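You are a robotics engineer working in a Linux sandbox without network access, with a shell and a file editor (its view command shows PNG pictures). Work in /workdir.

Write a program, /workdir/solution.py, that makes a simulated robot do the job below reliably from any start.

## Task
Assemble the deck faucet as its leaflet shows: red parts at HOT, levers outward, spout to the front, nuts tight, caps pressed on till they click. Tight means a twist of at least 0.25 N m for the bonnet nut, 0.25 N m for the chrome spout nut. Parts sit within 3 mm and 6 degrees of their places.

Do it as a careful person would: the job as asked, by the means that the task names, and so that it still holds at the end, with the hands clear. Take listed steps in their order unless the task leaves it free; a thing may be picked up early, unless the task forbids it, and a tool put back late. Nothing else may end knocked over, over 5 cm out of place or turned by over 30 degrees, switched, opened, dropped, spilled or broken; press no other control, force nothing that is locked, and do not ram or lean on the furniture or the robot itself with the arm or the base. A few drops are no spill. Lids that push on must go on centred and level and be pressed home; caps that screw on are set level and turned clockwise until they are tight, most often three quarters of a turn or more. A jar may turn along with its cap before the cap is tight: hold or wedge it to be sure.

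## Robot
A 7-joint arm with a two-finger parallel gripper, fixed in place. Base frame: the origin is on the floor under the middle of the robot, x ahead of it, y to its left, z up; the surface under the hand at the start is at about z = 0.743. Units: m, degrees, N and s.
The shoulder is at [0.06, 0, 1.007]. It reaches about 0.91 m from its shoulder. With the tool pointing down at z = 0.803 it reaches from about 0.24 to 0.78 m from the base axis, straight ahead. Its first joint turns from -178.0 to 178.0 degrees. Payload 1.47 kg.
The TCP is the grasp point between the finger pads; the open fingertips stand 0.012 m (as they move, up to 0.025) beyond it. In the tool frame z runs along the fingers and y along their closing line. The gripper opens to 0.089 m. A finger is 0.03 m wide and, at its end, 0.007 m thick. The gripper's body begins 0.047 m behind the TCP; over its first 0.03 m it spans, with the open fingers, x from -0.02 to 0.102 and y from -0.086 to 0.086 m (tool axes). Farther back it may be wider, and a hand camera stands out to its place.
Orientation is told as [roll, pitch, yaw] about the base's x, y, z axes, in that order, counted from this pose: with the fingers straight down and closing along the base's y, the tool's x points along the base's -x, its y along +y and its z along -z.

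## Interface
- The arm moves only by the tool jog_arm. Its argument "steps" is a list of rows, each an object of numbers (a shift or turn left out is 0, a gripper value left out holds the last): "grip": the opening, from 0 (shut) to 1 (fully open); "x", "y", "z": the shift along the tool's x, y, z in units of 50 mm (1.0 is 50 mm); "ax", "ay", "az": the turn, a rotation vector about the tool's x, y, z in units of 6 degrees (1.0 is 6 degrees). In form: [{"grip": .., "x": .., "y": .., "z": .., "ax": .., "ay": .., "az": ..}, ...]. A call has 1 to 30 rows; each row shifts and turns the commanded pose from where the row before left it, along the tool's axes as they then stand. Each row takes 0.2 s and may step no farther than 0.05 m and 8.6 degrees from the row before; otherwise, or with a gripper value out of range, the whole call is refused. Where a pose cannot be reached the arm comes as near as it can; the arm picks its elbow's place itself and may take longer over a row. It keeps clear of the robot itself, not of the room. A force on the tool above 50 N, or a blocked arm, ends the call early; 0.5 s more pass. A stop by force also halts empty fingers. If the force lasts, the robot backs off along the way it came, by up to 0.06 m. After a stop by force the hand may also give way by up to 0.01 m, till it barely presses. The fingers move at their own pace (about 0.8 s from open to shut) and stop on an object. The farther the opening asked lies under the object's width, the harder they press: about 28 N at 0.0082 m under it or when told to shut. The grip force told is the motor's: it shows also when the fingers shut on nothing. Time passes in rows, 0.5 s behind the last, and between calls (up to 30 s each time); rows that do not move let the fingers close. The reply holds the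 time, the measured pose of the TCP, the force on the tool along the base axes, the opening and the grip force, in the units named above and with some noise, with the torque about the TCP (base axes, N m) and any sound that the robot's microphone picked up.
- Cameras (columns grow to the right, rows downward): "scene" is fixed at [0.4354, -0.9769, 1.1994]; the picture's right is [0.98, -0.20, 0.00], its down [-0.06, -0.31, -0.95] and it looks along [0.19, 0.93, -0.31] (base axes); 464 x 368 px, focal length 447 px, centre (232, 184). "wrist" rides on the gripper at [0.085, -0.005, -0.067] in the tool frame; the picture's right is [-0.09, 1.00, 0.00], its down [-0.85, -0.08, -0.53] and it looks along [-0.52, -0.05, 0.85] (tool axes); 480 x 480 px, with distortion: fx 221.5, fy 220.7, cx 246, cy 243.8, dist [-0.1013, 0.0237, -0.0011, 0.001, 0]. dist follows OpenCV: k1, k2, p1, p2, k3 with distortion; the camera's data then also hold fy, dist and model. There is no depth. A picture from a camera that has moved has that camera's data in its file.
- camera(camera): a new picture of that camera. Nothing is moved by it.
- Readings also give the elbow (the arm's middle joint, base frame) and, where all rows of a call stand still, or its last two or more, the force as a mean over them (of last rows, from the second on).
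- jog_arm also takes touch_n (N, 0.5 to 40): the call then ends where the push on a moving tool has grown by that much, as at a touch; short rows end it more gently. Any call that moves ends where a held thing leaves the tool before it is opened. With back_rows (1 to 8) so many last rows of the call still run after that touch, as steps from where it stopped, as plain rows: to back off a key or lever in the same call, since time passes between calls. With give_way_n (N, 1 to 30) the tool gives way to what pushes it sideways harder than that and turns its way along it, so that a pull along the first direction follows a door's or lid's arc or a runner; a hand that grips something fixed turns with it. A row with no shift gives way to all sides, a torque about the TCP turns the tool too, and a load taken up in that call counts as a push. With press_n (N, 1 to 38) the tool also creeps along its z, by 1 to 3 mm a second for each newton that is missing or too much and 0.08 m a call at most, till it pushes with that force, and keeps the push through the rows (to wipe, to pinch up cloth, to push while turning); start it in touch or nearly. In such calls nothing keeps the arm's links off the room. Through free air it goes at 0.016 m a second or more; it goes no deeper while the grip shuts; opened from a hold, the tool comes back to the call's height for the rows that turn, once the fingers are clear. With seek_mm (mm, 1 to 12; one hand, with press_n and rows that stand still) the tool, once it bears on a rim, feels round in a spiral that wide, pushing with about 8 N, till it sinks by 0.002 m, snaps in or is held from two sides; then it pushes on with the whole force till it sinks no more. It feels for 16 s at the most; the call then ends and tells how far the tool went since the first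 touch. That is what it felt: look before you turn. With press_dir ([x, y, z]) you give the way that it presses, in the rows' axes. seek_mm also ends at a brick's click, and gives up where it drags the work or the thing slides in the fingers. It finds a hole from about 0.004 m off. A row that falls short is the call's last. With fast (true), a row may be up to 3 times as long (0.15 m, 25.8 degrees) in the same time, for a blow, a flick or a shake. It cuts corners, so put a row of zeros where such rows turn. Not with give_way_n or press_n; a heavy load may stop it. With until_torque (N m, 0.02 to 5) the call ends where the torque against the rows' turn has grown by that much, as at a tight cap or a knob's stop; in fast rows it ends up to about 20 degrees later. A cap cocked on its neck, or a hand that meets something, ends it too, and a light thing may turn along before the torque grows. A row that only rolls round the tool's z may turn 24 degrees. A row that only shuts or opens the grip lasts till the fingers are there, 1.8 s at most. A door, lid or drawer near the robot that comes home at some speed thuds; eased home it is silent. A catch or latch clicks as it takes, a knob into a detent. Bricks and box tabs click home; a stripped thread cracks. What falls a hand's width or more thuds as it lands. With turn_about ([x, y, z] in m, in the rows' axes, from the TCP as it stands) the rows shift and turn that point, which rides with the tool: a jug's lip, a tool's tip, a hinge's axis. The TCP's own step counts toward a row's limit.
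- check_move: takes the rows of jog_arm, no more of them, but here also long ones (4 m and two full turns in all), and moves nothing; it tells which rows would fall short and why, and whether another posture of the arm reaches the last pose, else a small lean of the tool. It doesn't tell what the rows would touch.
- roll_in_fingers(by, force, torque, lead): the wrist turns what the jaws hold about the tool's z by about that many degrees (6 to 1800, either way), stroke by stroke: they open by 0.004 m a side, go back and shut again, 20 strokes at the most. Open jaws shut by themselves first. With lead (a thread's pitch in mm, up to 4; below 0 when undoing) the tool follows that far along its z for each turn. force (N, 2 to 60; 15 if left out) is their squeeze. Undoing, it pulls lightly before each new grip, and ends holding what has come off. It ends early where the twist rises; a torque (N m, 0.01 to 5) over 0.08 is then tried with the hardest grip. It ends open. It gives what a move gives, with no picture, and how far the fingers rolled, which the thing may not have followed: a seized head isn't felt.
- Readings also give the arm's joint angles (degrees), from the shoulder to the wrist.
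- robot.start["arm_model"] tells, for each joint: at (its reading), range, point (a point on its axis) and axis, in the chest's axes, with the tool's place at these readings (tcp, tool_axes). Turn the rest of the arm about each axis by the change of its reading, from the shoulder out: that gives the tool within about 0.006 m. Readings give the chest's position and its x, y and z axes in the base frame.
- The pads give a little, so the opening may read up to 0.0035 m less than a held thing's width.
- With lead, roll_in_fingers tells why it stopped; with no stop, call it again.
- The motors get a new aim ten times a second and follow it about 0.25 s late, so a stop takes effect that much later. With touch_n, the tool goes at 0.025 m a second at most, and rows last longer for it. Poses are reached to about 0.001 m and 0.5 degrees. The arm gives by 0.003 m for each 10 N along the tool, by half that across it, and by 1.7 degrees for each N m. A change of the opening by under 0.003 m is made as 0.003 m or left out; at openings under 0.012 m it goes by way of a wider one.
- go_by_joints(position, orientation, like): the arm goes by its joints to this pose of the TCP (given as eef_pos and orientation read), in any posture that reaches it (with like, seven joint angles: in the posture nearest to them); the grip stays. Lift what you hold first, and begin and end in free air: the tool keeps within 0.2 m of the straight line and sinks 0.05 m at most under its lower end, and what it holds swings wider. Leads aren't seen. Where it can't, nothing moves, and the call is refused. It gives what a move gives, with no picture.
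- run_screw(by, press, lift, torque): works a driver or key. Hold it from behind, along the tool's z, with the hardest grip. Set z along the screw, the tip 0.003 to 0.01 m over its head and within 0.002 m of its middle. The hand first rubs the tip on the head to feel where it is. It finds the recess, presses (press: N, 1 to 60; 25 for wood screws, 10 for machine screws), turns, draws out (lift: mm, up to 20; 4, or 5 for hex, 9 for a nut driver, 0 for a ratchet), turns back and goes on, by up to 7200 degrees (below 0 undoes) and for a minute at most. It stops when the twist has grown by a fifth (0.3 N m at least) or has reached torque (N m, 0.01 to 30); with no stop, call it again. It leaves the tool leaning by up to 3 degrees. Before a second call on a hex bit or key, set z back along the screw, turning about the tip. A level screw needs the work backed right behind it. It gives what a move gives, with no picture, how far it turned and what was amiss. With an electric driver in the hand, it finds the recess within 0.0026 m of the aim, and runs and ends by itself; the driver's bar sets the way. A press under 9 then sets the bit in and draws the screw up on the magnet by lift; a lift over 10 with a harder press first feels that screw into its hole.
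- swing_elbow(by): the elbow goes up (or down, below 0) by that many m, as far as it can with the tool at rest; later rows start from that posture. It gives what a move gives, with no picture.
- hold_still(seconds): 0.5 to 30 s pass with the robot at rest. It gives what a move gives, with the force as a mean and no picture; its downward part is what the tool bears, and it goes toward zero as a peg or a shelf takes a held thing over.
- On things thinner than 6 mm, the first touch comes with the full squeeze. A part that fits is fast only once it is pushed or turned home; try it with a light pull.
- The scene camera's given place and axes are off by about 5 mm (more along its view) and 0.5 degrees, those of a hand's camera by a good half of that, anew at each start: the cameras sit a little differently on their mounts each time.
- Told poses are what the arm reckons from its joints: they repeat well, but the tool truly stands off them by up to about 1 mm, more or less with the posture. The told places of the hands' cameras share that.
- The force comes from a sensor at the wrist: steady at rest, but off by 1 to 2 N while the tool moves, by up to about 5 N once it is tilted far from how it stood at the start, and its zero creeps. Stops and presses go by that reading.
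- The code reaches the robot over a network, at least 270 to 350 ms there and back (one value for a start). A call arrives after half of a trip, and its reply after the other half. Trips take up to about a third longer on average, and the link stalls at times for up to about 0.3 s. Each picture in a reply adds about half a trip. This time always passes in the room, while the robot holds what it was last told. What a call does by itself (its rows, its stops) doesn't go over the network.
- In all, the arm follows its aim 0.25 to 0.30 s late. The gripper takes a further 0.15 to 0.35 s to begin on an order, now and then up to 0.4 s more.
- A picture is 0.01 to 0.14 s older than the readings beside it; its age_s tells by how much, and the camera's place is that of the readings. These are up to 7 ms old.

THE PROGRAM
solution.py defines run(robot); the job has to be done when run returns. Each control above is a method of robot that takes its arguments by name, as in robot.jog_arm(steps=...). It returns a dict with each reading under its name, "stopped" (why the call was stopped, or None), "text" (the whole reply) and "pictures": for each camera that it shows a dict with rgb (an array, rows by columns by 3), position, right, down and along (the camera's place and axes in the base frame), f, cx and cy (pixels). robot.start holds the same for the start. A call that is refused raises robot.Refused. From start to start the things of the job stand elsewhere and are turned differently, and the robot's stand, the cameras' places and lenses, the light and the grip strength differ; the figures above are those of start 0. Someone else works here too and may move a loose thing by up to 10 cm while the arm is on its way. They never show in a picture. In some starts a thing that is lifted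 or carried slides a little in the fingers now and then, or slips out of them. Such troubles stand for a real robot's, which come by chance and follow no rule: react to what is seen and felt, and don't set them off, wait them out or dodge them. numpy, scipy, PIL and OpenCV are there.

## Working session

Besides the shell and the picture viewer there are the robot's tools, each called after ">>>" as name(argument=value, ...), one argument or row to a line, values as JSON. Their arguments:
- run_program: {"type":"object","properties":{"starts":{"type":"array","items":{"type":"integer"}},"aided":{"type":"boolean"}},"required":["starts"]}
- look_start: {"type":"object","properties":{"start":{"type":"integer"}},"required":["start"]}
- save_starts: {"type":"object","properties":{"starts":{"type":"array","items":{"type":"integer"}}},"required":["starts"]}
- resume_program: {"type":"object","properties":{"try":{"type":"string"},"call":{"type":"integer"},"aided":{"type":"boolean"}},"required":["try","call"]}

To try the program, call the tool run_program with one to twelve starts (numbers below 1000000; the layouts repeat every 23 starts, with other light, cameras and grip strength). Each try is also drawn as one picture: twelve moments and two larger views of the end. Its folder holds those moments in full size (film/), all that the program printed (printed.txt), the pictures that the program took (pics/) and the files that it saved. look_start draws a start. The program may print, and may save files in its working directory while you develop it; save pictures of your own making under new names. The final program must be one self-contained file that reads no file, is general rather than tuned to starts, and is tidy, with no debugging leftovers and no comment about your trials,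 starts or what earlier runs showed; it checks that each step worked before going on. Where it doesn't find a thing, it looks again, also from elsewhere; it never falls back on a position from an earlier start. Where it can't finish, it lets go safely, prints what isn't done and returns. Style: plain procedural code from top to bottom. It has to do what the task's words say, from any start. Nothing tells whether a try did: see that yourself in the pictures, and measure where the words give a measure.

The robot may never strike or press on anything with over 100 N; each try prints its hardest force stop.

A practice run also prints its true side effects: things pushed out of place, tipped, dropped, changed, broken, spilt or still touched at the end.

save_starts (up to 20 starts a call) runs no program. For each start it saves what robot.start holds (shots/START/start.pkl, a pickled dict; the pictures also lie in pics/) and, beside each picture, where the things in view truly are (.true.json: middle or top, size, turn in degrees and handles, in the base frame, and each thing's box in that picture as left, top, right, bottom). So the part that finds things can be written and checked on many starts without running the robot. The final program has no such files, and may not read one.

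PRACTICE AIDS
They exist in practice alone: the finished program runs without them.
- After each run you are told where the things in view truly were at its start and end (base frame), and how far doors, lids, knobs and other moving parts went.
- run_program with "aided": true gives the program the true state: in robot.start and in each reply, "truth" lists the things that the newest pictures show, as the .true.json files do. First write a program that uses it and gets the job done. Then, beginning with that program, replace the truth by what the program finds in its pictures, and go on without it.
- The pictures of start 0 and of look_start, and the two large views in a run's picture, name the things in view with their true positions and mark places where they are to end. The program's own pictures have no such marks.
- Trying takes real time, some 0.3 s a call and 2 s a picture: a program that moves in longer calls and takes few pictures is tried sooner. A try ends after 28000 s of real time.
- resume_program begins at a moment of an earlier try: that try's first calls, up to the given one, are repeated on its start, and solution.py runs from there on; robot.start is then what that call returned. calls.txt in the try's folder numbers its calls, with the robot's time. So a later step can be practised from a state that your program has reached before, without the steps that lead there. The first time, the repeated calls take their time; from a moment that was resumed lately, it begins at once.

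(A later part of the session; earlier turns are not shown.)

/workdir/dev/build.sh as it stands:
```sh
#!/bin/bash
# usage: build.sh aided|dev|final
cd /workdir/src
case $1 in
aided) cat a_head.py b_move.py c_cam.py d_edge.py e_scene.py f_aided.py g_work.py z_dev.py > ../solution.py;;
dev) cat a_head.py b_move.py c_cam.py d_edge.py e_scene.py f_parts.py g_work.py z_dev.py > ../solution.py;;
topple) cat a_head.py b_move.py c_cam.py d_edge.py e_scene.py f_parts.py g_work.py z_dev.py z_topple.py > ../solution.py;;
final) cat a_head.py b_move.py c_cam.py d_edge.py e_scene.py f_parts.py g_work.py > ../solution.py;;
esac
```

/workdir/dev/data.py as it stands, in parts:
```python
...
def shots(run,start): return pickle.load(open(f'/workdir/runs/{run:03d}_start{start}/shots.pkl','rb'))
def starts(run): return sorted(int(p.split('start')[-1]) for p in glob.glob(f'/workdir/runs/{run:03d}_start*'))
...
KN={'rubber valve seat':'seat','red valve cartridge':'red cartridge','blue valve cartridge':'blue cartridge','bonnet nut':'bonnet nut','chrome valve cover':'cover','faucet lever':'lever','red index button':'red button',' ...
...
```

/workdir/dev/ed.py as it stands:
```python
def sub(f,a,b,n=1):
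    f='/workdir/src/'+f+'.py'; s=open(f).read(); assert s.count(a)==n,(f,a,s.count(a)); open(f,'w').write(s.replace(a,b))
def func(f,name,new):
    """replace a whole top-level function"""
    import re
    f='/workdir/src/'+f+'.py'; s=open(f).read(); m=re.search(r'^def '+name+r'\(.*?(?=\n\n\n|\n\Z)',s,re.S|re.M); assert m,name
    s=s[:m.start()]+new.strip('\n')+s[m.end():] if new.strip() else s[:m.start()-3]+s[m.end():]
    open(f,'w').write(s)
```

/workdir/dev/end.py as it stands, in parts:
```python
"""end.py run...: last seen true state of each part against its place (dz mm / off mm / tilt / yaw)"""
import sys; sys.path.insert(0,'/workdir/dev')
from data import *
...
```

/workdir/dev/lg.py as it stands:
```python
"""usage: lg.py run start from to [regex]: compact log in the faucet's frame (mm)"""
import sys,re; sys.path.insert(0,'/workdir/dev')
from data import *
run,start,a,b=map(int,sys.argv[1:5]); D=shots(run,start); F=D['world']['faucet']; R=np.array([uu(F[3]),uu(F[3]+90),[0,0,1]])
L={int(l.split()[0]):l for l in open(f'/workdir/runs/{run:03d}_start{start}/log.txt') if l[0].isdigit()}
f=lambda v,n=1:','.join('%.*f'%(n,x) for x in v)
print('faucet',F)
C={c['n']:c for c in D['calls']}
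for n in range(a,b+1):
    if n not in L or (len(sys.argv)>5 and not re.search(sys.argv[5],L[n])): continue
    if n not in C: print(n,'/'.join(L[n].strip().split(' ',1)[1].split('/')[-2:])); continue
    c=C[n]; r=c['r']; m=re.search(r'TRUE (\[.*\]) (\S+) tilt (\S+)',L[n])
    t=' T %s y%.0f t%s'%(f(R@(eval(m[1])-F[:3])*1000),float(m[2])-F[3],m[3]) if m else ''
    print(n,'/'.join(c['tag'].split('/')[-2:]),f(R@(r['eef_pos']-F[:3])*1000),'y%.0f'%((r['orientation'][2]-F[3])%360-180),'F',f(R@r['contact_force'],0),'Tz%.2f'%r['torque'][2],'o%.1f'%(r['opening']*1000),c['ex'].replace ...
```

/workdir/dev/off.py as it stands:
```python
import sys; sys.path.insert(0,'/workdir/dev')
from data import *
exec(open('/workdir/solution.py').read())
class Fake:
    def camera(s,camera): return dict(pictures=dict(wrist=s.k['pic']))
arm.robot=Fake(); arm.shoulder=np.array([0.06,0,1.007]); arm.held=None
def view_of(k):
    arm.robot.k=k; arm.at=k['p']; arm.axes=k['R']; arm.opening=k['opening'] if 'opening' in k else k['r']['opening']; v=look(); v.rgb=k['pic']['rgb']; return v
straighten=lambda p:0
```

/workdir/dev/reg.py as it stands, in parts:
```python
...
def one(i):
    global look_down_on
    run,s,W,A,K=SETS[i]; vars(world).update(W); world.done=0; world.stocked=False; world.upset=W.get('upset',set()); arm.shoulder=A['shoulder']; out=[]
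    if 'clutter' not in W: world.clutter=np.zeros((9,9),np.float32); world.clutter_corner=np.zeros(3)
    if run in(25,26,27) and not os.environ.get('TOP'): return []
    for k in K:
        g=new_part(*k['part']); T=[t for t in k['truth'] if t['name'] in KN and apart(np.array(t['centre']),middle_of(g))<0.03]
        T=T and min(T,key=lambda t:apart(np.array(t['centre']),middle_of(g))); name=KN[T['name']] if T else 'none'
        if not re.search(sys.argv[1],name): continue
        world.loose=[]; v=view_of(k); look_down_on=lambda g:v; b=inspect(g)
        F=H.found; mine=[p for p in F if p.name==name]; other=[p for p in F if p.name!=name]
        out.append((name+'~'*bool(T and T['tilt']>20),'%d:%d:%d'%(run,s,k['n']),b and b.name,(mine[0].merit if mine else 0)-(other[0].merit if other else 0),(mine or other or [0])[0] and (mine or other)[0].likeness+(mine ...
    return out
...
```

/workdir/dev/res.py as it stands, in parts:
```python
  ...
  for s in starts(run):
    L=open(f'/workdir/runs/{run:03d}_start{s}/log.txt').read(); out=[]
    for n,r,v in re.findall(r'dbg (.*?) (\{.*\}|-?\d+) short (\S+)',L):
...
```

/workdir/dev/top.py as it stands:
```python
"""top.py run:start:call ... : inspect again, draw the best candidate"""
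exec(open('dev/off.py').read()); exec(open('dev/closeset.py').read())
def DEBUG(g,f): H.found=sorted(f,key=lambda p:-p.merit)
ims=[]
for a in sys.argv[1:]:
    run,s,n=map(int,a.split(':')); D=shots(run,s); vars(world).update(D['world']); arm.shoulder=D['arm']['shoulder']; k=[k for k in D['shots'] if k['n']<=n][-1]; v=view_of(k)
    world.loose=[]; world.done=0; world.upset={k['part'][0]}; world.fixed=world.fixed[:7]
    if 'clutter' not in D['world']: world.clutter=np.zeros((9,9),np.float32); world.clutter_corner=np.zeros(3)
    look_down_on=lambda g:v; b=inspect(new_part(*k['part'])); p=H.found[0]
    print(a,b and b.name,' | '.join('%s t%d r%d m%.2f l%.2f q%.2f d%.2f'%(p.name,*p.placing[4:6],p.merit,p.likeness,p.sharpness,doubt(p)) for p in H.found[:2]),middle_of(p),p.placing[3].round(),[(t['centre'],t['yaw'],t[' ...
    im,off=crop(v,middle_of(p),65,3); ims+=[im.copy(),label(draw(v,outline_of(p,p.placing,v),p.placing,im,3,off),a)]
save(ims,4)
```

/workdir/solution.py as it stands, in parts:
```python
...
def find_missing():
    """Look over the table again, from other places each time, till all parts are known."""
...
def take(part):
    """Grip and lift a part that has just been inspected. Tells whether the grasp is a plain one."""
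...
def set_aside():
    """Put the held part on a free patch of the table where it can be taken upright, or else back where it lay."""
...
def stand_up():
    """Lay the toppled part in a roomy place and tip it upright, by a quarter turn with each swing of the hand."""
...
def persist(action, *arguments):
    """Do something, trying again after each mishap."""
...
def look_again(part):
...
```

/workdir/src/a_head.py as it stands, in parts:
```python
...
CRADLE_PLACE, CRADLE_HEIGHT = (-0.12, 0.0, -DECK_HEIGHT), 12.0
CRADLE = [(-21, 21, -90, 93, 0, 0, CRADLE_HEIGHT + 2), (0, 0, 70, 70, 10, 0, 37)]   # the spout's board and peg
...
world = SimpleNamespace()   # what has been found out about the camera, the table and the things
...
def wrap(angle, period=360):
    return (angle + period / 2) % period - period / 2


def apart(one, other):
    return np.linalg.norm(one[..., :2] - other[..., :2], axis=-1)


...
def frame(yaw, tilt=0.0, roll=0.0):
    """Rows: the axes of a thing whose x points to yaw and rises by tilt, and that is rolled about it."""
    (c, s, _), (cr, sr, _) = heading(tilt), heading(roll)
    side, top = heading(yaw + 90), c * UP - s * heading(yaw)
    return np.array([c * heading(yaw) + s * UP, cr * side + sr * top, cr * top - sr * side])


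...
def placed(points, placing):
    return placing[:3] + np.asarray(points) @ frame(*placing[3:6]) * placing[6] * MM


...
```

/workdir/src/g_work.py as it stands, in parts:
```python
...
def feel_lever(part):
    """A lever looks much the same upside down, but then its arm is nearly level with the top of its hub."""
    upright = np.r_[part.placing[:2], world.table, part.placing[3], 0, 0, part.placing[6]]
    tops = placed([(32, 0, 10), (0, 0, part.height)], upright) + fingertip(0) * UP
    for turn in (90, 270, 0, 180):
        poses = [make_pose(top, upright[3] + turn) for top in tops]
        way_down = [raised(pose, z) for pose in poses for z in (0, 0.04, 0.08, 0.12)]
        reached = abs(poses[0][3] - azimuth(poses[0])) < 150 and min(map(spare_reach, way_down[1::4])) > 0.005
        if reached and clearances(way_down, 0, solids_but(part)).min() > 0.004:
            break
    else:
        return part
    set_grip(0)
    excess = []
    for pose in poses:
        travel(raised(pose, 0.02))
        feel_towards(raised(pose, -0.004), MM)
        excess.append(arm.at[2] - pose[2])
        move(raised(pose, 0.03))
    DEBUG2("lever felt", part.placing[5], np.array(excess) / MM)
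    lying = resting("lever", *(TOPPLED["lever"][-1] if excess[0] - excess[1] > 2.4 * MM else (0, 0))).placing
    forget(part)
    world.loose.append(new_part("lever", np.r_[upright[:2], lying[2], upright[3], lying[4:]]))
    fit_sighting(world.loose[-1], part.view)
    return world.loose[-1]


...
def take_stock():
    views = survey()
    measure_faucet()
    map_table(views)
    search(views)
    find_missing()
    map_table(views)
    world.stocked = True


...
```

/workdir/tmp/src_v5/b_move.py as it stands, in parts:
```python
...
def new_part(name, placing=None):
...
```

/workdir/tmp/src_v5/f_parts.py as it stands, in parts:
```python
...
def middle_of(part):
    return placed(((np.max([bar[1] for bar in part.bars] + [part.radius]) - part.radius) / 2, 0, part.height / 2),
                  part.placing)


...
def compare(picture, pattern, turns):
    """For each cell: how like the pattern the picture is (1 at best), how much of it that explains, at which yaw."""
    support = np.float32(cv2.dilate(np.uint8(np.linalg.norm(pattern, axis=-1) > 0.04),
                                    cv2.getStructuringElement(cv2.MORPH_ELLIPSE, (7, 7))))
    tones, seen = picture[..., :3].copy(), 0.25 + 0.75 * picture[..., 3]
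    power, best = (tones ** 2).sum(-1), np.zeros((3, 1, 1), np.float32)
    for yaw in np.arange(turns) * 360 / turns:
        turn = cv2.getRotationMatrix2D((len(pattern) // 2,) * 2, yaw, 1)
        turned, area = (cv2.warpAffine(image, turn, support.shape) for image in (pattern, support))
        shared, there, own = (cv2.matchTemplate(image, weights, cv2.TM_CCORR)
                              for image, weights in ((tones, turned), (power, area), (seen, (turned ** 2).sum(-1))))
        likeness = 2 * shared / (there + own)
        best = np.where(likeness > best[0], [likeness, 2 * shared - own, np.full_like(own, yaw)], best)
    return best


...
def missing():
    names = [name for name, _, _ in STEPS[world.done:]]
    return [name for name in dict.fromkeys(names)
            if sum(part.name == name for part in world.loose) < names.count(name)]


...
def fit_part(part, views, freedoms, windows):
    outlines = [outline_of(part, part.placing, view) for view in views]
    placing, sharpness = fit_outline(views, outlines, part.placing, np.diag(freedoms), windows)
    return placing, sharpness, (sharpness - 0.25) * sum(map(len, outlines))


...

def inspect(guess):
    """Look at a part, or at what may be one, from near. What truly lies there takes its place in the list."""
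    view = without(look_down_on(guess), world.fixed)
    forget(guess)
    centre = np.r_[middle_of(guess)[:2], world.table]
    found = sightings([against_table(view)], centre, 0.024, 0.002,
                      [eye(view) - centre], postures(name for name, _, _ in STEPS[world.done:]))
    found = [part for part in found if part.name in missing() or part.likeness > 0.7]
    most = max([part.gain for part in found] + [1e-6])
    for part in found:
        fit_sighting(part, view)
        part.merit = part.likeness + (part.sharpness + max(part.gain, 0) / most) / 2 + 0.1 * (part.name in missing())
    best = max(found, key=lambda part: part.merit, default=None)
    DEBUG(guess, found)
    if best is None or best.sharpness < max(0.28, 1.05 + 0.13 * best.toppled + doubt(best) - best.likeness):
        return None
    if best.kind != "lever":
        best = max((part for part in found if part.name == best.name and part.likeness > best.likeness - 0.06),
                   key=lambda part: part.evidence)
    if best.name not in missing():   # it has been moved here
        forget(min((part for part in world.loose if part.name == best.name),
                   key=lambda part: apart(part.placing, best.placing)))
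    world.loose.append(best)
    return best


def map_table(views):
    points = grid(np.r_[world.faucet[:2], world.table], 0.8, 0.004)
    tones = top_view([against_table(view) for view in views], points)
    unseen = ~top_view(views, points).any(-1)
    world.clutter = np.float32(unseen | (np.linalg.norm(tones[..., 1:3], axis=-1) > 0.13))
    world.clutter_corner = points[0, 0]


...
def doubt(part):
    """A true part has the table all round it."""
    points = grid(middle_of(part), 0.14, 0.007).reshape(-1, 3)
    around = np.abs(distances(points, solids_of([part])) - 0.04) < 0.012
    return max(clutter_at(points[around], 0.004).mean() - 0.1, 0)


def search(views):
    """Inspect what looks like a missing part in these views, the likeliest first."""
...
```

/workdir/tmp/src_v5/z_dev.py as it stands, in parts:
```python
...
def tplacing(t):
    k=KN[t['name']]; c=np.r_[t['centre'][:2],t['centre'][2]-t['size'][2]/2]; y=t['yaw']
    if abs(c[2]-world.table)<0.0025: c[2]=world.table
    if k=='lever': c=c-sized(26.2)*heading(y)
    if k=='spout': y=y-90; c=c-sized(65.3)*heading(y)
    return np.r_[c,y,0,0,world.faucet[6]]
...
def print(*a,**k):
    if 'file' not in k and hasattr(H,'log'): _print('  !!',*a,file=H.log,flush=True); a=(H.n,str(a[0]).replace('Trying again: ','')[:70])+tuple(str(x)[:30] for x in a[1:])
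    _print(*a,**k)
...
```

View /workdir/tmp/s.png

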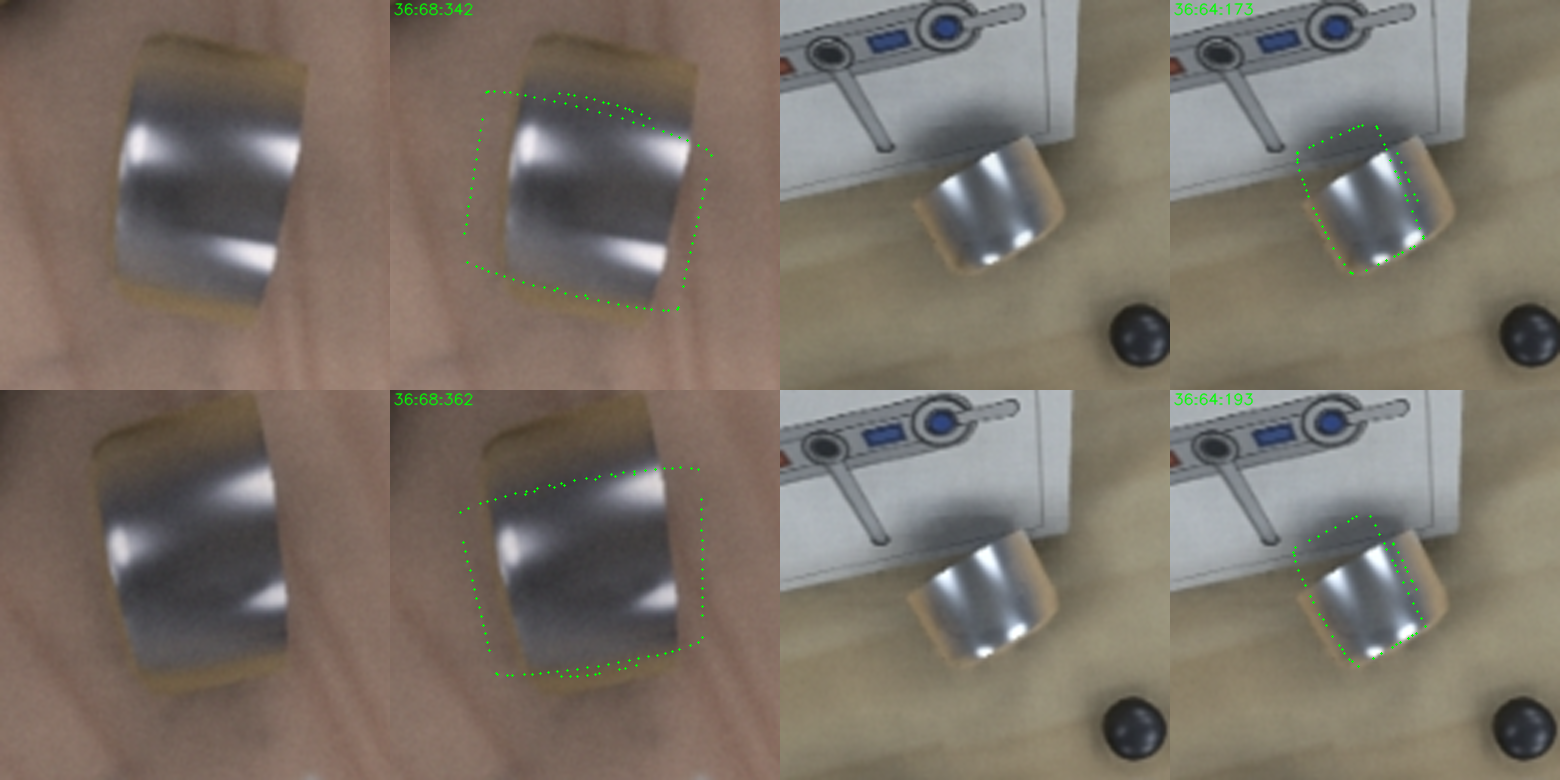

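```bash
cd /workdir; cat > tmp/e.py <<'EOF'
exec(open('dev/ed.py').read())
func('f_parts','fit_sighting','''
def turned(part, angle):
    """The same part, turned about the upright through its middle."""
    other = new_part(part.name, part.placing + [0, 0, 0, angle, 0, 0, 0])
    other.placing[:3] += middle_of(part) - middle_of(other)
    return other


def fit_sighting(part, view):
    on_its_side = part.placing[5] == 90 and not part.bars   # its tones hardly tell which way it points
    fits = [fit_part(turned(part, angle), [view], (0.003, 0.003, 0, 5, 0, 0, 0), (4, 3, 2, 1.5, 1))
            for angle in range(0, 360, 15 if on_its_side else 360)]
    if part.kind == "cartridge" and not part.toppled:   # find how its square stem is turned
        fits = [fit_part(turned(new_part(part.name, fits[0][0]), angle), [view],
                         (0.001, 0.001, 0, 10, 0, 0, 0), (2, 1.5, 1, 1)) for angle in range(0, 90, 15)]
    part.placing, part.sharpness, part.evidence = max(fits, key=lambda result: result[1])
    part.view = view
''')
sub('f_parts','''        turned, area = (cv2''','''        tinted, area = (cv2''')
sub('f_parts','((tones, turned), (power, area), (seen, (turned ** 2).sum(-1)))','((tones, tinted), (power, area), (seen, (tinted ** 2).sum(-1)))')
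EOF
python3 tmp/e.py; grep -n 'turned' src/g_work.py | head; dev/build.sh dev; time python3 dev/top.py 36:68:342 36:64:173 36:68:362 36:64:193; python3 dev/lg.py 36 67 108 175 'close_on|feel|picture' | cut -c1-170; grep -E 'guess cap|confirm cap' runs/036_start67/log.txt | cut -c1-150
```

```text
376:    arm.held, turned = None, 0
377:    while len(span) > 3 and pitch * turned / 360 < 2 * length:
379:        turned += angle
382:            turned += angle
384:                return pitch * turned / 360 > 0.4 * length
387:        jog(rows_to(np.r_[top - min(pitch * turned / 360, length) * UP, span[-1], 0]) + [STILL])
36:68:342 cover cover t0 r90 m1.62 l0.81 q0.42 d0.00 | spout nut t0 r0 m1.32 l0.65 q0.15 d0.00 [ 0.3999 -0.3948  0.7605] 422.0 [([0.401, -0.394, 0.761], 63.0, 90)]
36:64:173 cover cover t0 r90 m1.69 l0.87 q0.43 d0.00 | spout nut t0 r0 m1.27 l0.64 q0.29 d0.00 [ 0.8042 -0.052   0.7621] 110.0 [([0.801, -0.051, 0.763], 113.0, 90)]
36:68:362 cover cover t0 r90 m1.61 l0.81 q0.41 d0.00 | spout nut t0 r0 m1.32 l0.65 q0.14 d0.00 [ 0.4006 -0.3938  0.7605] 423.0 [([0.401, -0.394, 0.761], 63.0, 90)]
36:64:193 cover cover t0 r90 m1.71 l0.87 q0.47 d0.00 | spout nut t0 r0 m1.27 l0.64 q0.30 d0.00 [ 0.8017 -0.0528  0.7621] 292.0 [([0.801, -0.051, 0.763], 113.0, 90)]
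faucet [  0.6341  -0.2079   0.7973 -12.7476   0.       0.       0.9874]
110 set_aside/feel_towards -255.0,-190.1,-0.7 y-54 F -1,0,0 Tz0.03 o8.8 row 12: touch T -255.4,-190.2,-34.3 y-54 t0
114 look_down_on/look_from picture 41
116 take/confirm picture 42
118 take/feel_towards -13.9,525.1,-30.1 y35 F -0,1,2 Tz0.00 o39.2 
119 close_on/set_grip -13.3,524.3,-30.0 y35 F 1,-0,2 Tz-0.04 o15.2 
120 close_on/set_grip -14.3,525.0,-31.0 y35 F -2,0,-0 Tz-0.03 o38.0 
123 look_down_on/look_from picture 43
125 take/confirm picture 44
127 take/feel_towards -14.6,526.1,-29.1 y75 F -1,1,2 Tz-0.02 o38.4 
128 close_on/set_grip -14.1,526.0,-27.8 y75 F -0,0,3 Tz-0.03 o29.2 
129 close_on/set_grip -15.8,526.2,-30.3 y75 F -2,0,0 Tz-0.04 o38.8 
132 look_down_on/look_from picture 45
134 take/confirm picture 46
136 take/feel_towards -17.7,524.8,-30.3 y-5 F -1,0,0 Tz0.01 o38.8 
137 close_on/set_grip -17.6,524.8,-29.9 y-5 F -1,0,0 Tz0.01 o14.8 
138 close_on/set_grip -17.6,524.8,-30.0 y-5 F -1,0,0 Tz0.01 o38.0 
141 look_down_on/look_from picture 47
143 take/confirm picture 48
145 take/feel_towards -17.1,525.4,-26.1 y75 F -1,-0,1 Tz-0.03 o38.0 row 7: touch
148 look_down_on/look_from picture 49
152 find_missing/look_from picture 50
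154 find_missing/look_from picture 51
156 find_missing/look_from picture 52
158 find_missing/look_from picture 53
160 find_missing/look_from picture 54
162 find_missing/look_from picture 55
164 find_missing/look_from picture 56
166 find_missing/look_from picture 57
169 look_down_on/look_from picture 58
171 look_down_on/look_from picture 59
173 look_down_on/look_from picture 60
175 look_down_on/look_from picture 61
  guess cap 0.93 [ 0.622 -0.47 ] -> cap r0 m1.94 l0.94 q0.79 e20 [ 0. -1.] | seat r0 m1.26 l0.69 q0.30 e2 [ 1. -4.]
  guess cap 0.81 [0.735 0.31 ] -> cap r0 m1.56 l0.82 q0.29 e1 [ 1. -2.]
  confirm cap 1 q0.28 [-0.6 -1.3  0.8]
  confirm cap 2 q0.27 [-0.6 -1.6  0. ]
  guess cap 0.82 [0.735 0.307] -> cap r0 m1.58 l0.81 q0.33 e3 [1. 1.]
  confirm cap 1 q0.24 [-0.7  0.3  0.6]
  confirm cap 2 q0.28 [-0.7 -0.   0. ]
  guess cap 0.81 [0.735 0.308] -> cap r0 m1.59 l0.82 q0.34 e3 [-2.  1.]
  confirm cap 1 q0.25 [-0.5 -0.4  1.4]
  confirm cap 2 q0.27 [-0.8 -0.4  0. ]
  guess cap 0.82 [0.732 0.308] -> cap r0 m1.57 l0.81 q0.32 e2 [ 1. -0.]
  confirm cap 1 q0.26 [-0.7  0.3 -0.3]
  confirm cap 2 q0.32 [-0.7  0.2  0. ]
  guess cap 0.81 [0.732 0.308] -> cap r0 m1.55 l0.82 q0.27 e0 [ 0. -0.]
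  guess cap 0.80 [0.729 0.307] -> cap r0 m1.55 l0.81 q0.28 e1 [4. 1.]
  guess cap 0.72 [ 0.744 -0.018] -> cover r0 m1.75 l0.87 q0.76 e60 [-8.  2.] | cap r0 m1.10 l0.66 q0.24 e0 [-17.  12.]
  guess cap 0.53 [ 0.622 -0.47 ] -> cap r0 m1.93 l0.94 q0.77 e18 [ 1. -1.]
  guess cap 0.94 [ 0.622 -0.472] -> cap r0 m1.93 l0.95 q0.76 e18 [ 0. -0.]
  confirm cap 1 q0.55 [-0.6  0.3 -1.4]
  confirm cap 2 q0.67 [ 0. -0.  0.]
  guess cap 0.95 [ 0.47  -0.438] -> cap r0 m1.96 l0.95 q0.81 e28 [ 0. -0.]
  confirm cap 1 q0.58 [-0.3  0.7 -0.7]
  confirm cap 2 q0.71 [0.  0.1 0. ]
real	0m4.543s
user	0m4.463s
sys	0m0.280s
```

View /workdir/tmp/s.png

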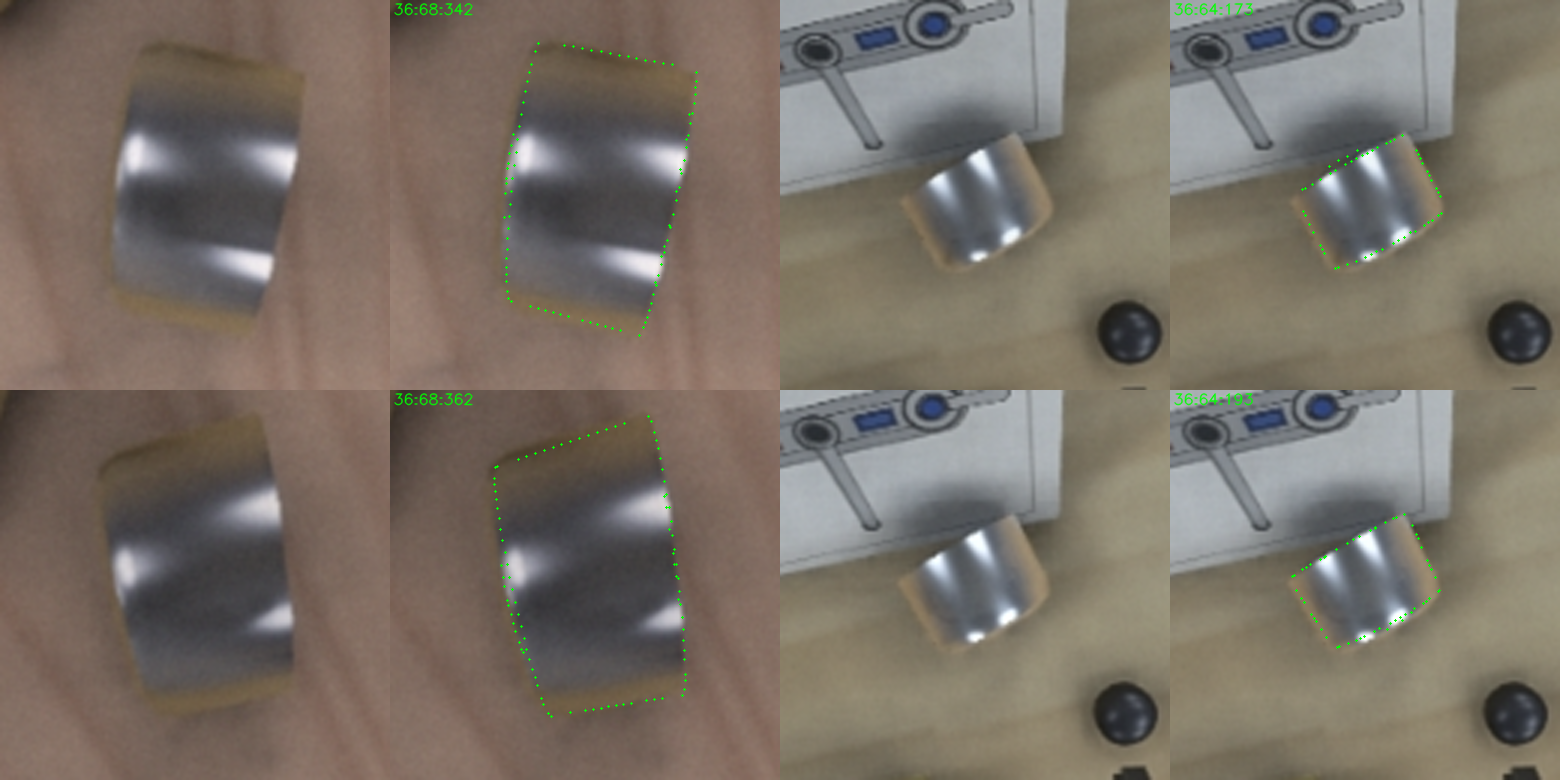

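```bash
cd /workdir; grep -l close.pkl dev/*.py tmp/*.py 2>/dev/null; ls -la tmp/close.pkl; cat dev/data.py | head -40; ls runs | cut -c1-3 | uniq -c | tr '\n' ' '; du -sh runs; df -h . | tail -1
```

```text
dev/mkclose.py
dev/reg.py
-rw-r--r-- 1 agent agent 659704635 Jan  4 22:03 tmp/close.pkl
import glob,pickle,numpy as np,cv2,sys,time
np.set_printoptions(precision=4,suppress=True,linewidth=220)
def shots(run,start): return pickle.load(open(f'/workdir/runs/{run:03d}_start{start}/shots.pkl','rb'))
def starts(run): return sorted(int(p.split('start')[-1]) for p in glob.glob(f'/workdir/runs/{run:03d}_start*'))
def save(ims,cols=4,name='tmp/s.png',k=1):
    ims=[np.clip(i,0,255).astype(np.uint8) for i in ims]; ims=[np.dstack([i]*3) if i.ndim==2 else i for i in ims]
    if k!=1: ims=[cv2.resize(i,None,fx=k,fy=k,interpolation=cv2.INTER_AREA if k<1 else cv2.INTER_CUBIC) for i in ims]
    H=max(i.shape[0] for i in ims);W=max(i.shape[1] for i in ims)
    ims=[np.pad(i,((0,H-i.shape[0]),(0,W-i.shape[1]),(0,0))) for i in ims]
    while len(ims)%cols: ims.append(ims[0]*0)
    cv2.imwrite('/workdir/'+name,np.vstack([np.hstack(ims[i:i+cols]) for i in range(0,len(ims),cols)])[...,::-1])
def label(im,t,at=(3,14),c=(0,255,0),k=0.5):
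    im=np.ascontiguousarray(np.clip(im,0,255).astype(np.uint8)); cv2.putText(im,str(t),at,0,k,c,1,cv2.LINE_AA); return im
KN={'rubber valve seat':'seat','red valve cartridge':'red cartridge','blue valve cartridge':'blue cartridge','bonnet nut':'bonnet nut','chrome valve cover':'cover','faucet lever':'lever','red index button':'red button','blue index button':'blue button','white bearing ring':'ring','swing spout':'spout','chrome spout nut':'spout nut','black dome cap':'cap'}
def uu(a): return np.array([np.cos(np.radians(a)),np.sin(np.radians(a)),0])
def tpart(t):
    k=KN[t['name']]; c=np.r_[t['centre'][:2],t['foot_top_z'][0]]; y=t['yaw']
    if k=='lever': c=c-(t['size'][0]-t['size'][1])/2*uu(y)
    if k=='spout': y=y-90; c=c-(t['size'][1]-t['size'][0])/2*uu(y)
    return dict(kind=k,at=c,yaw=y,tilt=t['tilt'],size=t['size'])
def tparts(S):
    T={}
    for k in S:
        for t in k['truth'] or []:
            if t['name'] in KN: T[(t['name'],tuple(np.round(t['centre'],2)))]=tpart(t)
    return sorted(T.values(),key=lambda t:list(KN.values()).index(t['kind']))
      1 003       1 004       1 005       1 006       1 007       1 008       3 009       1 010       1 011       1 012       1 013       1 014       1 015      12 016       1 017       1 018       4 019       8 020       4 021       4 022       4 023       1 024       1 025       1 026       1 027       8 028       8 029       8 030      12 031       1 032       1 033       1 034       1 035      12 036 9.2G	runs
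/dev/vda        252G   12G   70G  14% /
```

```bash
cd /workdir; cat > dev/lq.py <<'EOF'
"""lq.py run...: likeness and sharpness of true and false close sightings, from the logs"""
import sys,re,collections,os; sys.path.insert(0,'/workdir/dev')
from data import *
R=collections.defaultdict(list); F=collections.defaultdict(list)
for run in map(int,sys.argv[1:]):
  for s in starts(run):
    D=shots(run,s); S={k['n']:k for k in D['shots']}; n=0
    for l in open(f'/workdir/runs/{run:03d}_start{s}/log.txt'):
        if l[0].isdigit(): n=int(l.split()[0])
        m=re.match(r'  guess .*? \[(.*?)\] -> (.*?) r(-?\d+) m\S+ l(\S+) q(\S+) e\S+ \[(.*?)\]',l)
        if not m or n not in S: continue
        at=np.array(m[1].split(),float)+np.array(m[6].split(),float)/1000
        T=[t for t in S[n]['truth'] if KN.get(t['name'])==m[2] and np.linalg.norm(t['centre'][:2]-at)<{'spout':.09,'lever':.045}.get(m[2],.035)]
        (R if T else F)[m[2].replace('red ','').replace('blue ','')+'~'*(m[3]!='0')].append((float(m[4]),float(m[5]),'%d:%d:%d'%(run,s,n)))
for k in sorted({*R,*F}):
    a=sorted(R[k],key=lambda x:x[0]+x[1]); b=sorted(F[k],key=lambda x:-x[0]-x[1])
    print(k,len(a),'med',a and np.median([x[:2] for x in a],0).round(2),'low',' '.join('%.2f+%.2f'%x[:2] for x in a[:4]),a and a[0][2],'| FALSE',len(b),' '.join('%.2f+%.2f@%s'%x for x in b[:3]))
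EOF
python3 dev/lq.py 29 30 31 32 33 34 35 36
```

```text
bonnet nut 187 med [0.87 0.76] low 0.71+0.45 0.75+0.48 0.70+0.60 0.87+0.44 31:60:75 | FALSE 2 0.50+0.17@29:41:144 0.50+0.16@29:41:118
button 158 med [0.97 0.77] low 0.98+0.54 0.97+0.59 0.96+0.61 0.99+0.59 36:64:87 | FALSE 3 0.58+0.29@29:41:120 0.57+0.28@29:41:95 0.57+0.27@29:41:74
button~ 2 med [0.92 0.78] low 0.92+0.77 0.93+0.78 30:49:483 | FALSE 0 
cap 36 med [0.95 0.75] low 0.94+0.69 0.96+0.68 0.95+0.70 0.94+0.71 36:73:97 | FALSE 85 0.97+0.82@30:43:43 0.96+0.81@36:72:43 0.95+0.81@36:67:555
cartridge 171 med [0.85 0.67] low 0.61+0.49 0.68+0.51 0.64+0.61 0.74+0.53 30:41:68 | FALSE 0 
cartridge~ 28 med [0.77 0.52] low 0.55+0.28 0.54+0.30 0.54+0.37 0.72+0.51 30:45:287 | FALSE 1 0.62+0.24@29:41:140
cover 191 med [0.86 0.7 ] low 0.82+0.61 0.79+0.64 0.79+0.64 0.79+0.65 29:40:121 | FALSE 0 
cover~ 8 med [0.87 0.29] low 0.80+0.13 0.81+0.14 0.81+0.14 0.87+0.28 36:68:383 | FALSE 0 
lever 188 med [0.86 0.6 ] low 0.81+0.50 0.80+0.51 0.83+0.49 0.82+0.52 36:70:65 | FALSE 0 
lever~ 8 med [0.87 0.66] low 0.89+0.50 0.82+0.66 0.82+0.68 0.87+0.64 35:60:28 | FALSE 0 
ring 172 med [0.91 0.81] low 0.53+0.40 0.60+0.50 0.83+0.69 0.85+0.73 31:52:83 | FALSE 0 
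seat 180 med [0.9  0.75] low 0.91+0.63 0.84+0.70 0.82+0.72 0.92+0.63 29:36:47 | FALSE 1 0.60+0.64@29:41:70
seat~ 2 med [0.95 0.74] low 0.95+0.72 0.95+0.76 33:51:105 | FALSE 0 
spout 73 med [0.72 0.52] low 0.66+0.42 0.59+0.49 0.59+0.50 0.67+0.43 31:63:64 | FALSE 17 0.72+0.40@29:48:71 0.76+0.28@36:65:128 0.77+0.20@36:65:124
spout nut 104 med [0.92 0.63] low 0.76+0.55 0.88+0.52 0.89+0.53 0.84+0.58 36:74:461 | FALSE 0 
```

```bash
cd /workdir; grep -h 'guess' runs/03[016]_*/log.txt | grep -oE '> (cap|seat) r[0-9]+ m\S+ l\S+ q\S+' | awk '{l=substr($5,2);q=substr($6,2); if(l+q<1.55) print l+q,$2,$3}' | sort -rn | head -8 | tr '\n' ';'; echo; grep -E 'guess|!!' runs/036_start65/log.txt | sed -n '15,36p' | cut -c1-150; python3 dev/lg.py 36 65 79 84 | cut -c1-200
```

```text
1.54 seat r0;1.54 seat r0;1.54 cap r0;1.53 cap r0;1.16 cap r0;1.14 cap r0;1.13 cap r0;1.13 cap r0;
  guess lever 0.74 [0.633 0.356] -> lever r0 m1.73 l0.86 q0.54 e45 [ 1. -2.] | lever r0 m1.12 l0.70 q0.36 e23 [ 66. -37.]
  guess blue cartridge 0.73 [ 0.669 -0.249] -> blue cartridge r0 m1.79 l0.85 q0.67 e44 [ 1. -2.]
  guess spout 0.64 [ 0.227 -0.654] -> spout r0 m1.46 l0.77 q0.19 e-14 [ 23. -14.] | spout r0 m1.45 l0.78 q0.19 e-15 [ -3. -13.]
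  guess spout 0.60 [ 0.237 -0.664] -> spout r0 m1.29 l0.59 q0.21 e-9 [-26.   0.] | spout r0 m1.15 l0.58 q0.20 e-13 [-27. -24.]
  guess spout 0.59 [ 0.325 -0.662] -> spout r0 m1.42 l0.78 q0.08 e-39 [128. -20.] | spout r0 m1.41 l0.78 q0.09 e-38 [115. -19.]
  guess spout 0.58 [ 0.163 -0.645] -> spout r0 m0.71 l0.58 q0.06 e-46 [23. -9.] | spout r0 m0.70 l0.58 q0.05 e-52 [ 45. -26.]
  guess spout 0.55 [ 0.142 -0.295] -> spout r0 m0.72 l0.56 q0.11 e-33 [ 3. 17.] | spout r0 m0.69 l0.54 q0.09 e-45 [ 8. 38.]
  guess spout 0.53 [ 0.229 -0.556] -> spout r0 m1.25 l0.55 q0.35 e19 [-18. 158.] | spout r0 m1.22 l0.58 q0.07 e-47 [-26. -18.]
  !! Trying again: the arm did not get where it was sent.
  guess spout 0.65 [ 0.173 -0.296] -> spout r0 m1.24 l0.60 q0.10 e-42 [  12. -111.] | spout r0 m0.73 l0.58 q0.10 e-40 [  22. -136.]
  guess spout 0.61 [ 0.17  -0.664] -> spout r0 m1.46 l0.77 q0.20 e-12 [23. -5.] | lever r0 m0.96 l0.71 q0.11 e-15 [100. -11.]
  guess spout 0.60 [ 0.302 -0.662] -> spout r0 m1.42 l0.78 q0.08 e-40 [131. -20.] | spout r0 m1.41 l0.78 q0.10 e-36 [109. -19.]
  guess spout 0.60 [ 0.229 -0.482] -> spout r0 m1.50 l0.76 q0.28 e8 [ -20. -155.] | lever r0 m1.12 l0.71 q0.08 e-20 [-24. -13.]
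  guess spout 0.58 [0.17 0.38] -> spout r0 m0.75 l0.52 q0.27 e4 [ 38. 140.] | spout r0 m0.66 l0.50 q0.12 e-30 [ 31. -33.]
  guess spout 0.57 [ 0.163 -0.647] -> spout r0 m0.70 l0.57 q0.06 e-43 [22. -5.] | spout r0 m0.69 l0.57 q0.05 e-49 [ 44. -24.]
  guess spout 0.56 [ 0.229 -0.297] -> spout r0 m1.37 l0.63 q0.26 e3 [ -17. -127.] | spout r0 m1.21 l0.69 q0.27 e4 [ -17. -157.]
  guess spout 0.55 [0.236 0.314] -> spout r0 m1.30 l0.56 q0.27 e4 [-19. 116.] | spout r0 m1.01 l0.57 q0.30 e9 [-19. 147.]
  guess spout 0.54 [0.193 0.353] -> spout r0 m0.81 l0.55 q0.31 e15 [ 19. 155.] | spout r0 m0.64 l0.51 q0.06 e-47 [ 10. 113.]
  guess spout 0.53 [0.104 0.459] -> spout r0 m0.63 l0.49 q0.09 e-38 [ 78. -66.] | spout r0 m0.62 l0.48 q0.09 e-37 [ 78. -97.]
  guess spout 0.65 [0.544 0.005] -> spout r0 m1.44 l0.59 q0.49 e60 [-0.  0.] | spout r0 m1.02 l0.50 q0.24 e-1 [ 2. 25.]
  guess bonnet nut 0.90 [0.649 0.124] -> bonnet nut r0 m1.87 l0.90 q0.74 e42 [ 0. -0.]
  guess blue cartridge 0.85 [ 0.67  -0.251] -> blue cartridge r0 m1.80 l0.86 q0.67 e49 [-0. -0.]
faucet [ 0.6638 -0.0666  0.8012 -0.4864  0.      0.      1.0534]
79 look_down_on/look_from picture 36
80 look_from/travel -422.4,-385.6,68.6 y-92 F 0,0,0 Tz0.00 o37.2  T -125.8,2.5,-23.2 y-5 t0
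81 look_down_on/look_from picture 37
82 look_from/travel -513.8,-154.5,67.6 y-71 F -0,1,1 Tz0.00 o37.2 out of reach, approached as far as the arm can: row 9 (row 9: the arm would meet the robot T -125.8,2.5,-23.2 y-5 t0
83 back_off -513.6,-154.7,67.8 y-71 F 0,0,1 Tz-0.01 o37.2 
84 survey/straighten -289.1,383.0,300.4 y45 F 1,1,0 Tz0.01 o37.2 
```

```bash
cd /workdir; cat > tmp/e.py <<'EOF'
exec(open('dev/ed.py').read())
sub('f_parts','def turned(part, angle):','def spun(part, angle):')
sub('f_parts','fit_part(turned(','fit_part(spun(',2)
sub('f_parts','tinted','turned',3)
sub('f_parts','''def inspect(guess):''','''def cradled_spout():
    cradle, peg = world.cradle[1]
    return new_part("spout", np.r_[placed((0, peg[2], CRADLE_HEIGHT), cradle), cradle[3] - 90, cradle[4:]])


def convincing(part):
    """Whether tones and edges bear a sighting out. Many things are black, and parts are seldom moved."""
    bar = 1.05 + 0.13 * part.toppled + 0.22 * (part.material == "black") + 0.15 * (part.name not in missing())
    cradled = part.kind == "spout" and apart(part.placing, cradled_spout().placing) < 0.012
    return part.sharpness > 0.28 and (cradled or part.sharpness + part.likeness > bar + doubt(part))


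def inspect(guess):''')
sub('f_parts','best.sharpness < max(0.28, 1.05 + 0.13 * best.toppled + doubt(best) - best.likeness):','not convincing(best):')
sub('g_work','''    map_table(views)
    search(views)''','''    map_table(views)
    inspect(cradled_spout())
    search(views)''')
EOF
python3 tmp/e.py; dev/build.sh dev; cat > tmp/t.py <<'EOF'
exec(open('dev/off.py').read())
E=[]
for run in (31,36):
  for s in starts(run):
    D=shots(run,s); vars(world).update(D['world']); cr=np.r_[world.faucet[:3]+CRADLE_PLACE@frame(world.faucet[3]),world.faucet[3:]]; world.cradle=[(cr,b) for b in CRADLE]
    t=[t for k in D['shots'] for t in k['truth'] if t['name']=='swing spout'][0]; d=tplacing(t)-cradled_spout().placing; E.append(np.r_[frame(cr[3])@d[:3]*1000,wrap(d[3])])
print(np.min(E,0),np.max(E,0))
EOF
python3 tmp/t.py; python3 dev/resume.py 36 68 7 8
```

```text
[ -0.9826 -31.1173  -2.147   -8.403 ] [ 3.4519 -1.5538  2.1733  0.5906]
```

>>> resume_program(
  try="036_start68",
  call=323,
  aided=true,
)

```text
start 68: the program ran to its end; ended at 1143 s after 170 calls; force stops 0; side effects: none; picture: runs/037_start68/film.png
truly, at the start (base frame, m): rubber valve seat middle [0.611, 0.1, 0.745], turned -77.0 degrees; red valve cartridge middle [0.635, -0.309, 0.763], turned -99.0 degrees; chrome valve cover middle [0.726, 0.067, 0.752], turned -81.0 degrees; faucet lever middle [0.599, 0.246, 0.745], turned -11.0 degrees; white bearing ring middle [0.601, -0.004, 0.741], turned -109.0 degrees; rubber valve seat middle [0.442, -0.292, 0.745], turned -64.0 degrees; blue valve cartridge middle [0.671, 0.086, 0.763], turned -106.0 degrees; chrome valve cover middle [0.709, -0.439, 0.752], turned -121.0 degrees; faucet lever middle [0.73, -0.535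, 0.745], turned 35.0 degrees; white bearing ring middle [0.446, -0.2, 0.741], turned -88.0 degrees; swing spout middle [0.531, -0.133, 0.772], turned -6.0 degrees; bonnet nut middle [0.737, -0.006, 0.744], turned -111.0 degrees; red index button middle [0.553, -0.443, 0.743], turned -68.0 degrees; bonnet nut middle [0.59, -0.501, 0.744], turned -100.0 degrees; blue index button middle [0.672, 0.145, 0.743], turned -96.0 degrees; chrome spout nut middle [0.756, 0.135, 0.743], turned -57.0 degrees
truly, at the end (base frame, m): red valve cartridge middle [0.66, -0.047, 0.843], turned -96.0 degrees; chrome valve cover middle [0.661, -0.046, 0.828], turned -96.0 degrees; faucet lever middle [0.599, 0.246, 0.745], turned -11.0 degrees; white bearing ring middle [0.518, 0.056, 0.741], turned -101.0 degrees; blue valve cartridge middle [0.64, -0.246, 0.843], turned -96.0 degrees; chrome valve cover middle [0.401, -0.394, 0.761], turned 63.0 degrees; faucet lever middle [0.401, -0.456, 0.745], turned 17.0 degrees; white bearing ring middle [0.446, -0.2, 0.741], turned -88.0 degrees; swing spout middle [0.531, -0.133, 0.772], turned -6.0 degrees; red index button middle [0.553, -0.443, 0.743], turned -68.0 degrees; bonnet nut middle [0.64, -0.246, 0.832], turned 64.0 degrees; blue index button middle [0.672, 0.145, 0.743], turned -96.0 degrees; chrome spout nut middle [0.756, 0.135, 0.743], turned -57.0 degrees; black dome cap middle [0.457, -0.526, 0.745], turned -126.0 degrees
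40 the cover is not where it was.
61 the cover is not where it was.
82 the cover is not where it was.
103 the cover is not where it was.
124 the cover is not where it was.
145 the cover is not where it was.
166 the cover is not where it was.
166 Stopped: it failed too often. Not done: cover at COLD, lever at HOT, l
```

```bash
cd /workdir; python3 dev/lg.py 37 68 0 200 'close_on|let_go/set|stand_up/set' | cut -c1-140 | head -30; grep 'guess cover' runs/037_start68/log.txt; python3 dev/resume.py 36 64 0 0; cat >> solution.py <<'EOF'
def bring_within_reach():
    def right():
        for _ in range(5):
            find_missing(); P=[p for p in world.loose if p.toppled or not hasattr(p,'view')]
            if not P: return
            p=look_again(P[-1])
            if p.toppled: stand_up() if take(p) else set_aside()
    persist(right)
EOF
```

```text
faucet [ 0.65   -0.1466  0.7963 -5.6033  0.      0.      0.9919]
  guess cover 0.85 [ 0.391 -0.406] -> cover r90 m1.60 l0.81 q0.39 e14 [-6. 19.] | cover r180 m0.98 l0.64 q0.12 e-31 [10. 14.]
  guess cover 0.81 [ 0.386 -0.388] -> cover r90 m1.56 l0.79 q0.33 e7 [3. 5.] | cover r180 m0.94 l0.60 q0.16 e-22 [12. -8.]
  guess cover 0.85 [ 0.391 -0.406] -> cover r90 m1.60 l0.81 q0.38 e12 [-5. 20.] | cover r180 m1.00 l0.64 q0.13 e-29 [10. 14.]
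  guess cover 0.81 [ 0.387 -0.386] -> cover r90 m1.58 l0.79 q0.37 e10 [-2. -6.] | cover r180 m0.92 l0.60 q0.14 e-26 [ 11. -10.]
  guess cover 0.85 [ 0.391 -0.406] -> cover r90 m1.61 l0.81 q0.39 e13 [-6. 19.] | cover r180 m0.99 l0.64 q0.12 e-30 [10. 14.]
  guess cover 0.81 [ 0.386 -0.388] -> cover r90 m1.56 l0.79 q0.33 e7 [3. 5.] | cover r180 m0.92 l0.60 q0.15 e-24 [12. -8.]
  guess cover 0.85 [ 0.394 -0.406] -> cover r90 m1.60 l0.81 q0.39 e13 [-7. 20.] | cover r180 m0.99 l0.64 q0.13 e-28 [ 7. 14.]
  guess cover 0.81 [ 0.387 -0.386] -> cover r90 m1.57 l0.79 q0.36 e10 [-0. -0.] | cover r180 m0.93 l0.61 q0.15 e-25 [ 11. -10.]
  guess cover 0.85 [ 0.391 -0.406] -> cover r90 m1.62 l0.81 q0.41 e15 [-5. 21.] | cover r180 m0.97 l0.64 q0.13 e-30 [10. 14.]
  guess cover 0.81 [ 0.387 -0.386] -> cover r90 m1.57 l0.80 q0.36 e9 [-3. -6.] | cover r180 m0.96 l0.61 q0.15 e-22 [ 11. -11.]
  guess cover 0.85 [ 0.391 -0.406] -> cover r90 m1.60 l0.81 q0.38 e11 [-5. 20.] | cover r180 m0.98 l0.64 q0.13 e-29 [10. 14.]
  guess cover 0.81 [ 0.387 -0.386] -> cover r90 m1.57 l0.79 q0.35 e9 [ 23. -19.] | cover r180 m0.93 l0.60 q0.16 e-23 [ 11. -10.]
  guess cover 0.84 [ 0.391 -0.406] -> cover r90 m1.60 l0.81 q0.39 e13 [-5. 20.] | cover r180 m0.99 l0.64 q0.13 e-28 [10. 14.]
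  guess cover 0.81 [ 0.387 -0.386] -> cover r90 m1.55 l0.79 q0.33 e7 [ 26. -14.] | cover r180 m0.91 l0.60 q0.15 e-24 [ 11. -10.]
```

>>> resume_program(
  try="036_start64",
  call=154,
  aided=true,
)

```text
start 64: the program ran to its end; ended at 621 s after 93 calls; force stops 0; side effects: none; picture: runs/038_start64/film.png
truly, at the start (base frame, m): rubber valve seat middle [0.537, 0.368, 0.748], turned -104.0 degrees; red valve cartridge middle [0.593, 0.451, 0.766], turned -45.0 degrees; chrome valve cover middle [0.693, 0.331, 0.756], turned -90.0 degrees; faucet lever middle [0.631, 0.549, 0.748], turned -30.0 degrees; white bearing ring middle [0.595, 0.169, 0.744], turned -69.0 degrees; rubber valve seat middle [0.596, -0.121, 0.748], turned -96.0 degrees; blue valve cartridge middle [0.72, -0.042, 0.766], turned -90.0 degrees; chrome valve cover middle [0.814, -0.144, 0.756], turned -40.0 degrees; faucet lever middle [0.6, -0.318, 0.748], turned 42.0 degrees; white bearing ring middle [0.675, -0.052, 0.744], turned -50.0 degrees; swing spout middle [0.541, 0.109, 0.774], turned 8.0 degrees; bonnet nut middle [0.617, 0.363, 0.748], turned -77.0 degrees; red index button middle [0.546, -0.208, 0.747], turned -91.0 degrees; bonnet nut middle [0.676, -0.206, 0.748], turned -58.0 degrees; blue index button middle [0.603, 0.277, 0.747], turned -59.0 degrees; chrome spout nut middle [0.65, 0.468, 0.746], turned -70.0 degrees
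truly, at the end (base frame, m): rubber valve seat middle [0.537, 0.368, 0.748], turned -104.0 degrees; red valve cartridge middle [0.593, 0.451, 0.766], turned -45.0 degrees; chrome valve cover middle [0.431, 0.365, 0.756], turned -73.0 degrees; faucet lever middle [0.631, 0.549, 0.748], turned -30.0 degrees; white bearing ring middle [0.499, 0.28, 0.744], turned -55.0 degrees; rubber valve seat middle [0.596, -0.121, 0.748], turned -96.0 degrees; blue valve cartridge middle [0.664, -0.103, 0.766], turned -94.0 degrees; chrome valve cover middle [0.445, -0.175, 0.756], turned 141.0 degrees; faucet lever middle [0.6, -0.318, 0.748], turned 42.0 degrees; white bearing ring middle [0.494, -0.072, 0.744], turned -54.0 degrees; swing spout middle [0.541, 0.109, 0.774], turned 8.0 degrees; bonnet nut middle [0.617, 0.363, 0.748], turned -77.0 degrees; red index button middle [0.546, -0.208, 0.747], turned -91.0 degrees; bonnet nut middle [0.676, -0.206, 0.748], turned -58.0 degrees; blue index button middle [0.426, 0.207, 0.747], turned -57.0 degrees; chrome spout nut middle [0.493, 0.472, 0.746], turned -61.0 degrees
89 Stopped: end of test. Not done: seat at HOT, seat at COLD, red
```

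```bash
cd /workdir; python3 dev/lg.py 38 64 0 200 'close_on|let_go/set|stand_up/set' | cut -c1-140 | head -30; grep 'guess cover' runs/038_start64/log.txt
```

```text
faucet [0.6608 0.1222 0.7992 7.5683 0.     0.     0.9306]
59 close_on/set_grip 110.4,-193.7,-14.4 y14 F -0,-1,0 Tz0.05 o45.2  T 116.1,-191.2,-36.2 y103 t90
63 let_go/set_grip -121.0,-147.2,-13.8 y14 F -0,-0,0 Tz0.05 o57.1  T -115.3,-148.3,-36.2 y104 t90
74 close_on/set_grip -114.0,-149.7,-18.6 y15 F 0,-0,0 Tz-0.01 o44.1  T -114.5,-149.5,-36.2 y105 t90
79 stand_up/set_grip -255.8,-264.8,-17.8 y-32 F -0,-1,-0 Tz0.00 o49.9  T -256.2,-266.8,-36.2 y58 t90
81 stand_up/set_grip -269.5,-255.7,-26.2 y-33 F -0,-0,0 Tz0.09 o44.1  T -254.8,-264.0,-36.2 y58 t90
85 stand_up/set_grip -244.5,-271.7,-26.0 y-32 F -0,-1,-0 Tz-0.07 o49.9  T -253.0,-266.2,-43.2 y133 t0
86 stand_up/set_grip -244.6,-271.7,-26.0 y-32 F -0,-1,-0 Tz-0.07 o67.3  T -253.0,-266.2,-43.2 y133 t0
  guess cover 0.90 [0.431 0.365] -> cover r0 m1.80 l0.85 q0.71 e44 [1. 0.] | cover r180 m1.30 l0.70 q0.29 e8 [ 0. -2.]
  guess cover 0.77 [ 0.823 -0.047] -> cover r90 m1.69 l0.87 q0.43 e11 [-33. -11.] | cover r180 m0.87 l0.58 q0.27 e3 [-17.  -4.]
  guess cover 0.87 [ 0.79  -0.058] -> cover r90 m1.69 l0.86 q0.47 e11 [25. 10.] | cover r180 m0.76 l0.53 q0.25 e0 [14.  7.]
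  guess cover 0.86 [ 0.579 -0.032] -> cover r90 m1.65 l0.83 q0.44 e13 [ 2. -4.] | cover r180 m0.85 l0.58 q0.20 e-9 [-13.  -9.]
  guess cover 0.00 [ 0.443 -0.174] -> cover r0 m1.83 l0.87 q0.72 e47 [ 3. -1.] | cover r180 m1.31 l0.70 q0.32 e14 [ 2. -3.]
```

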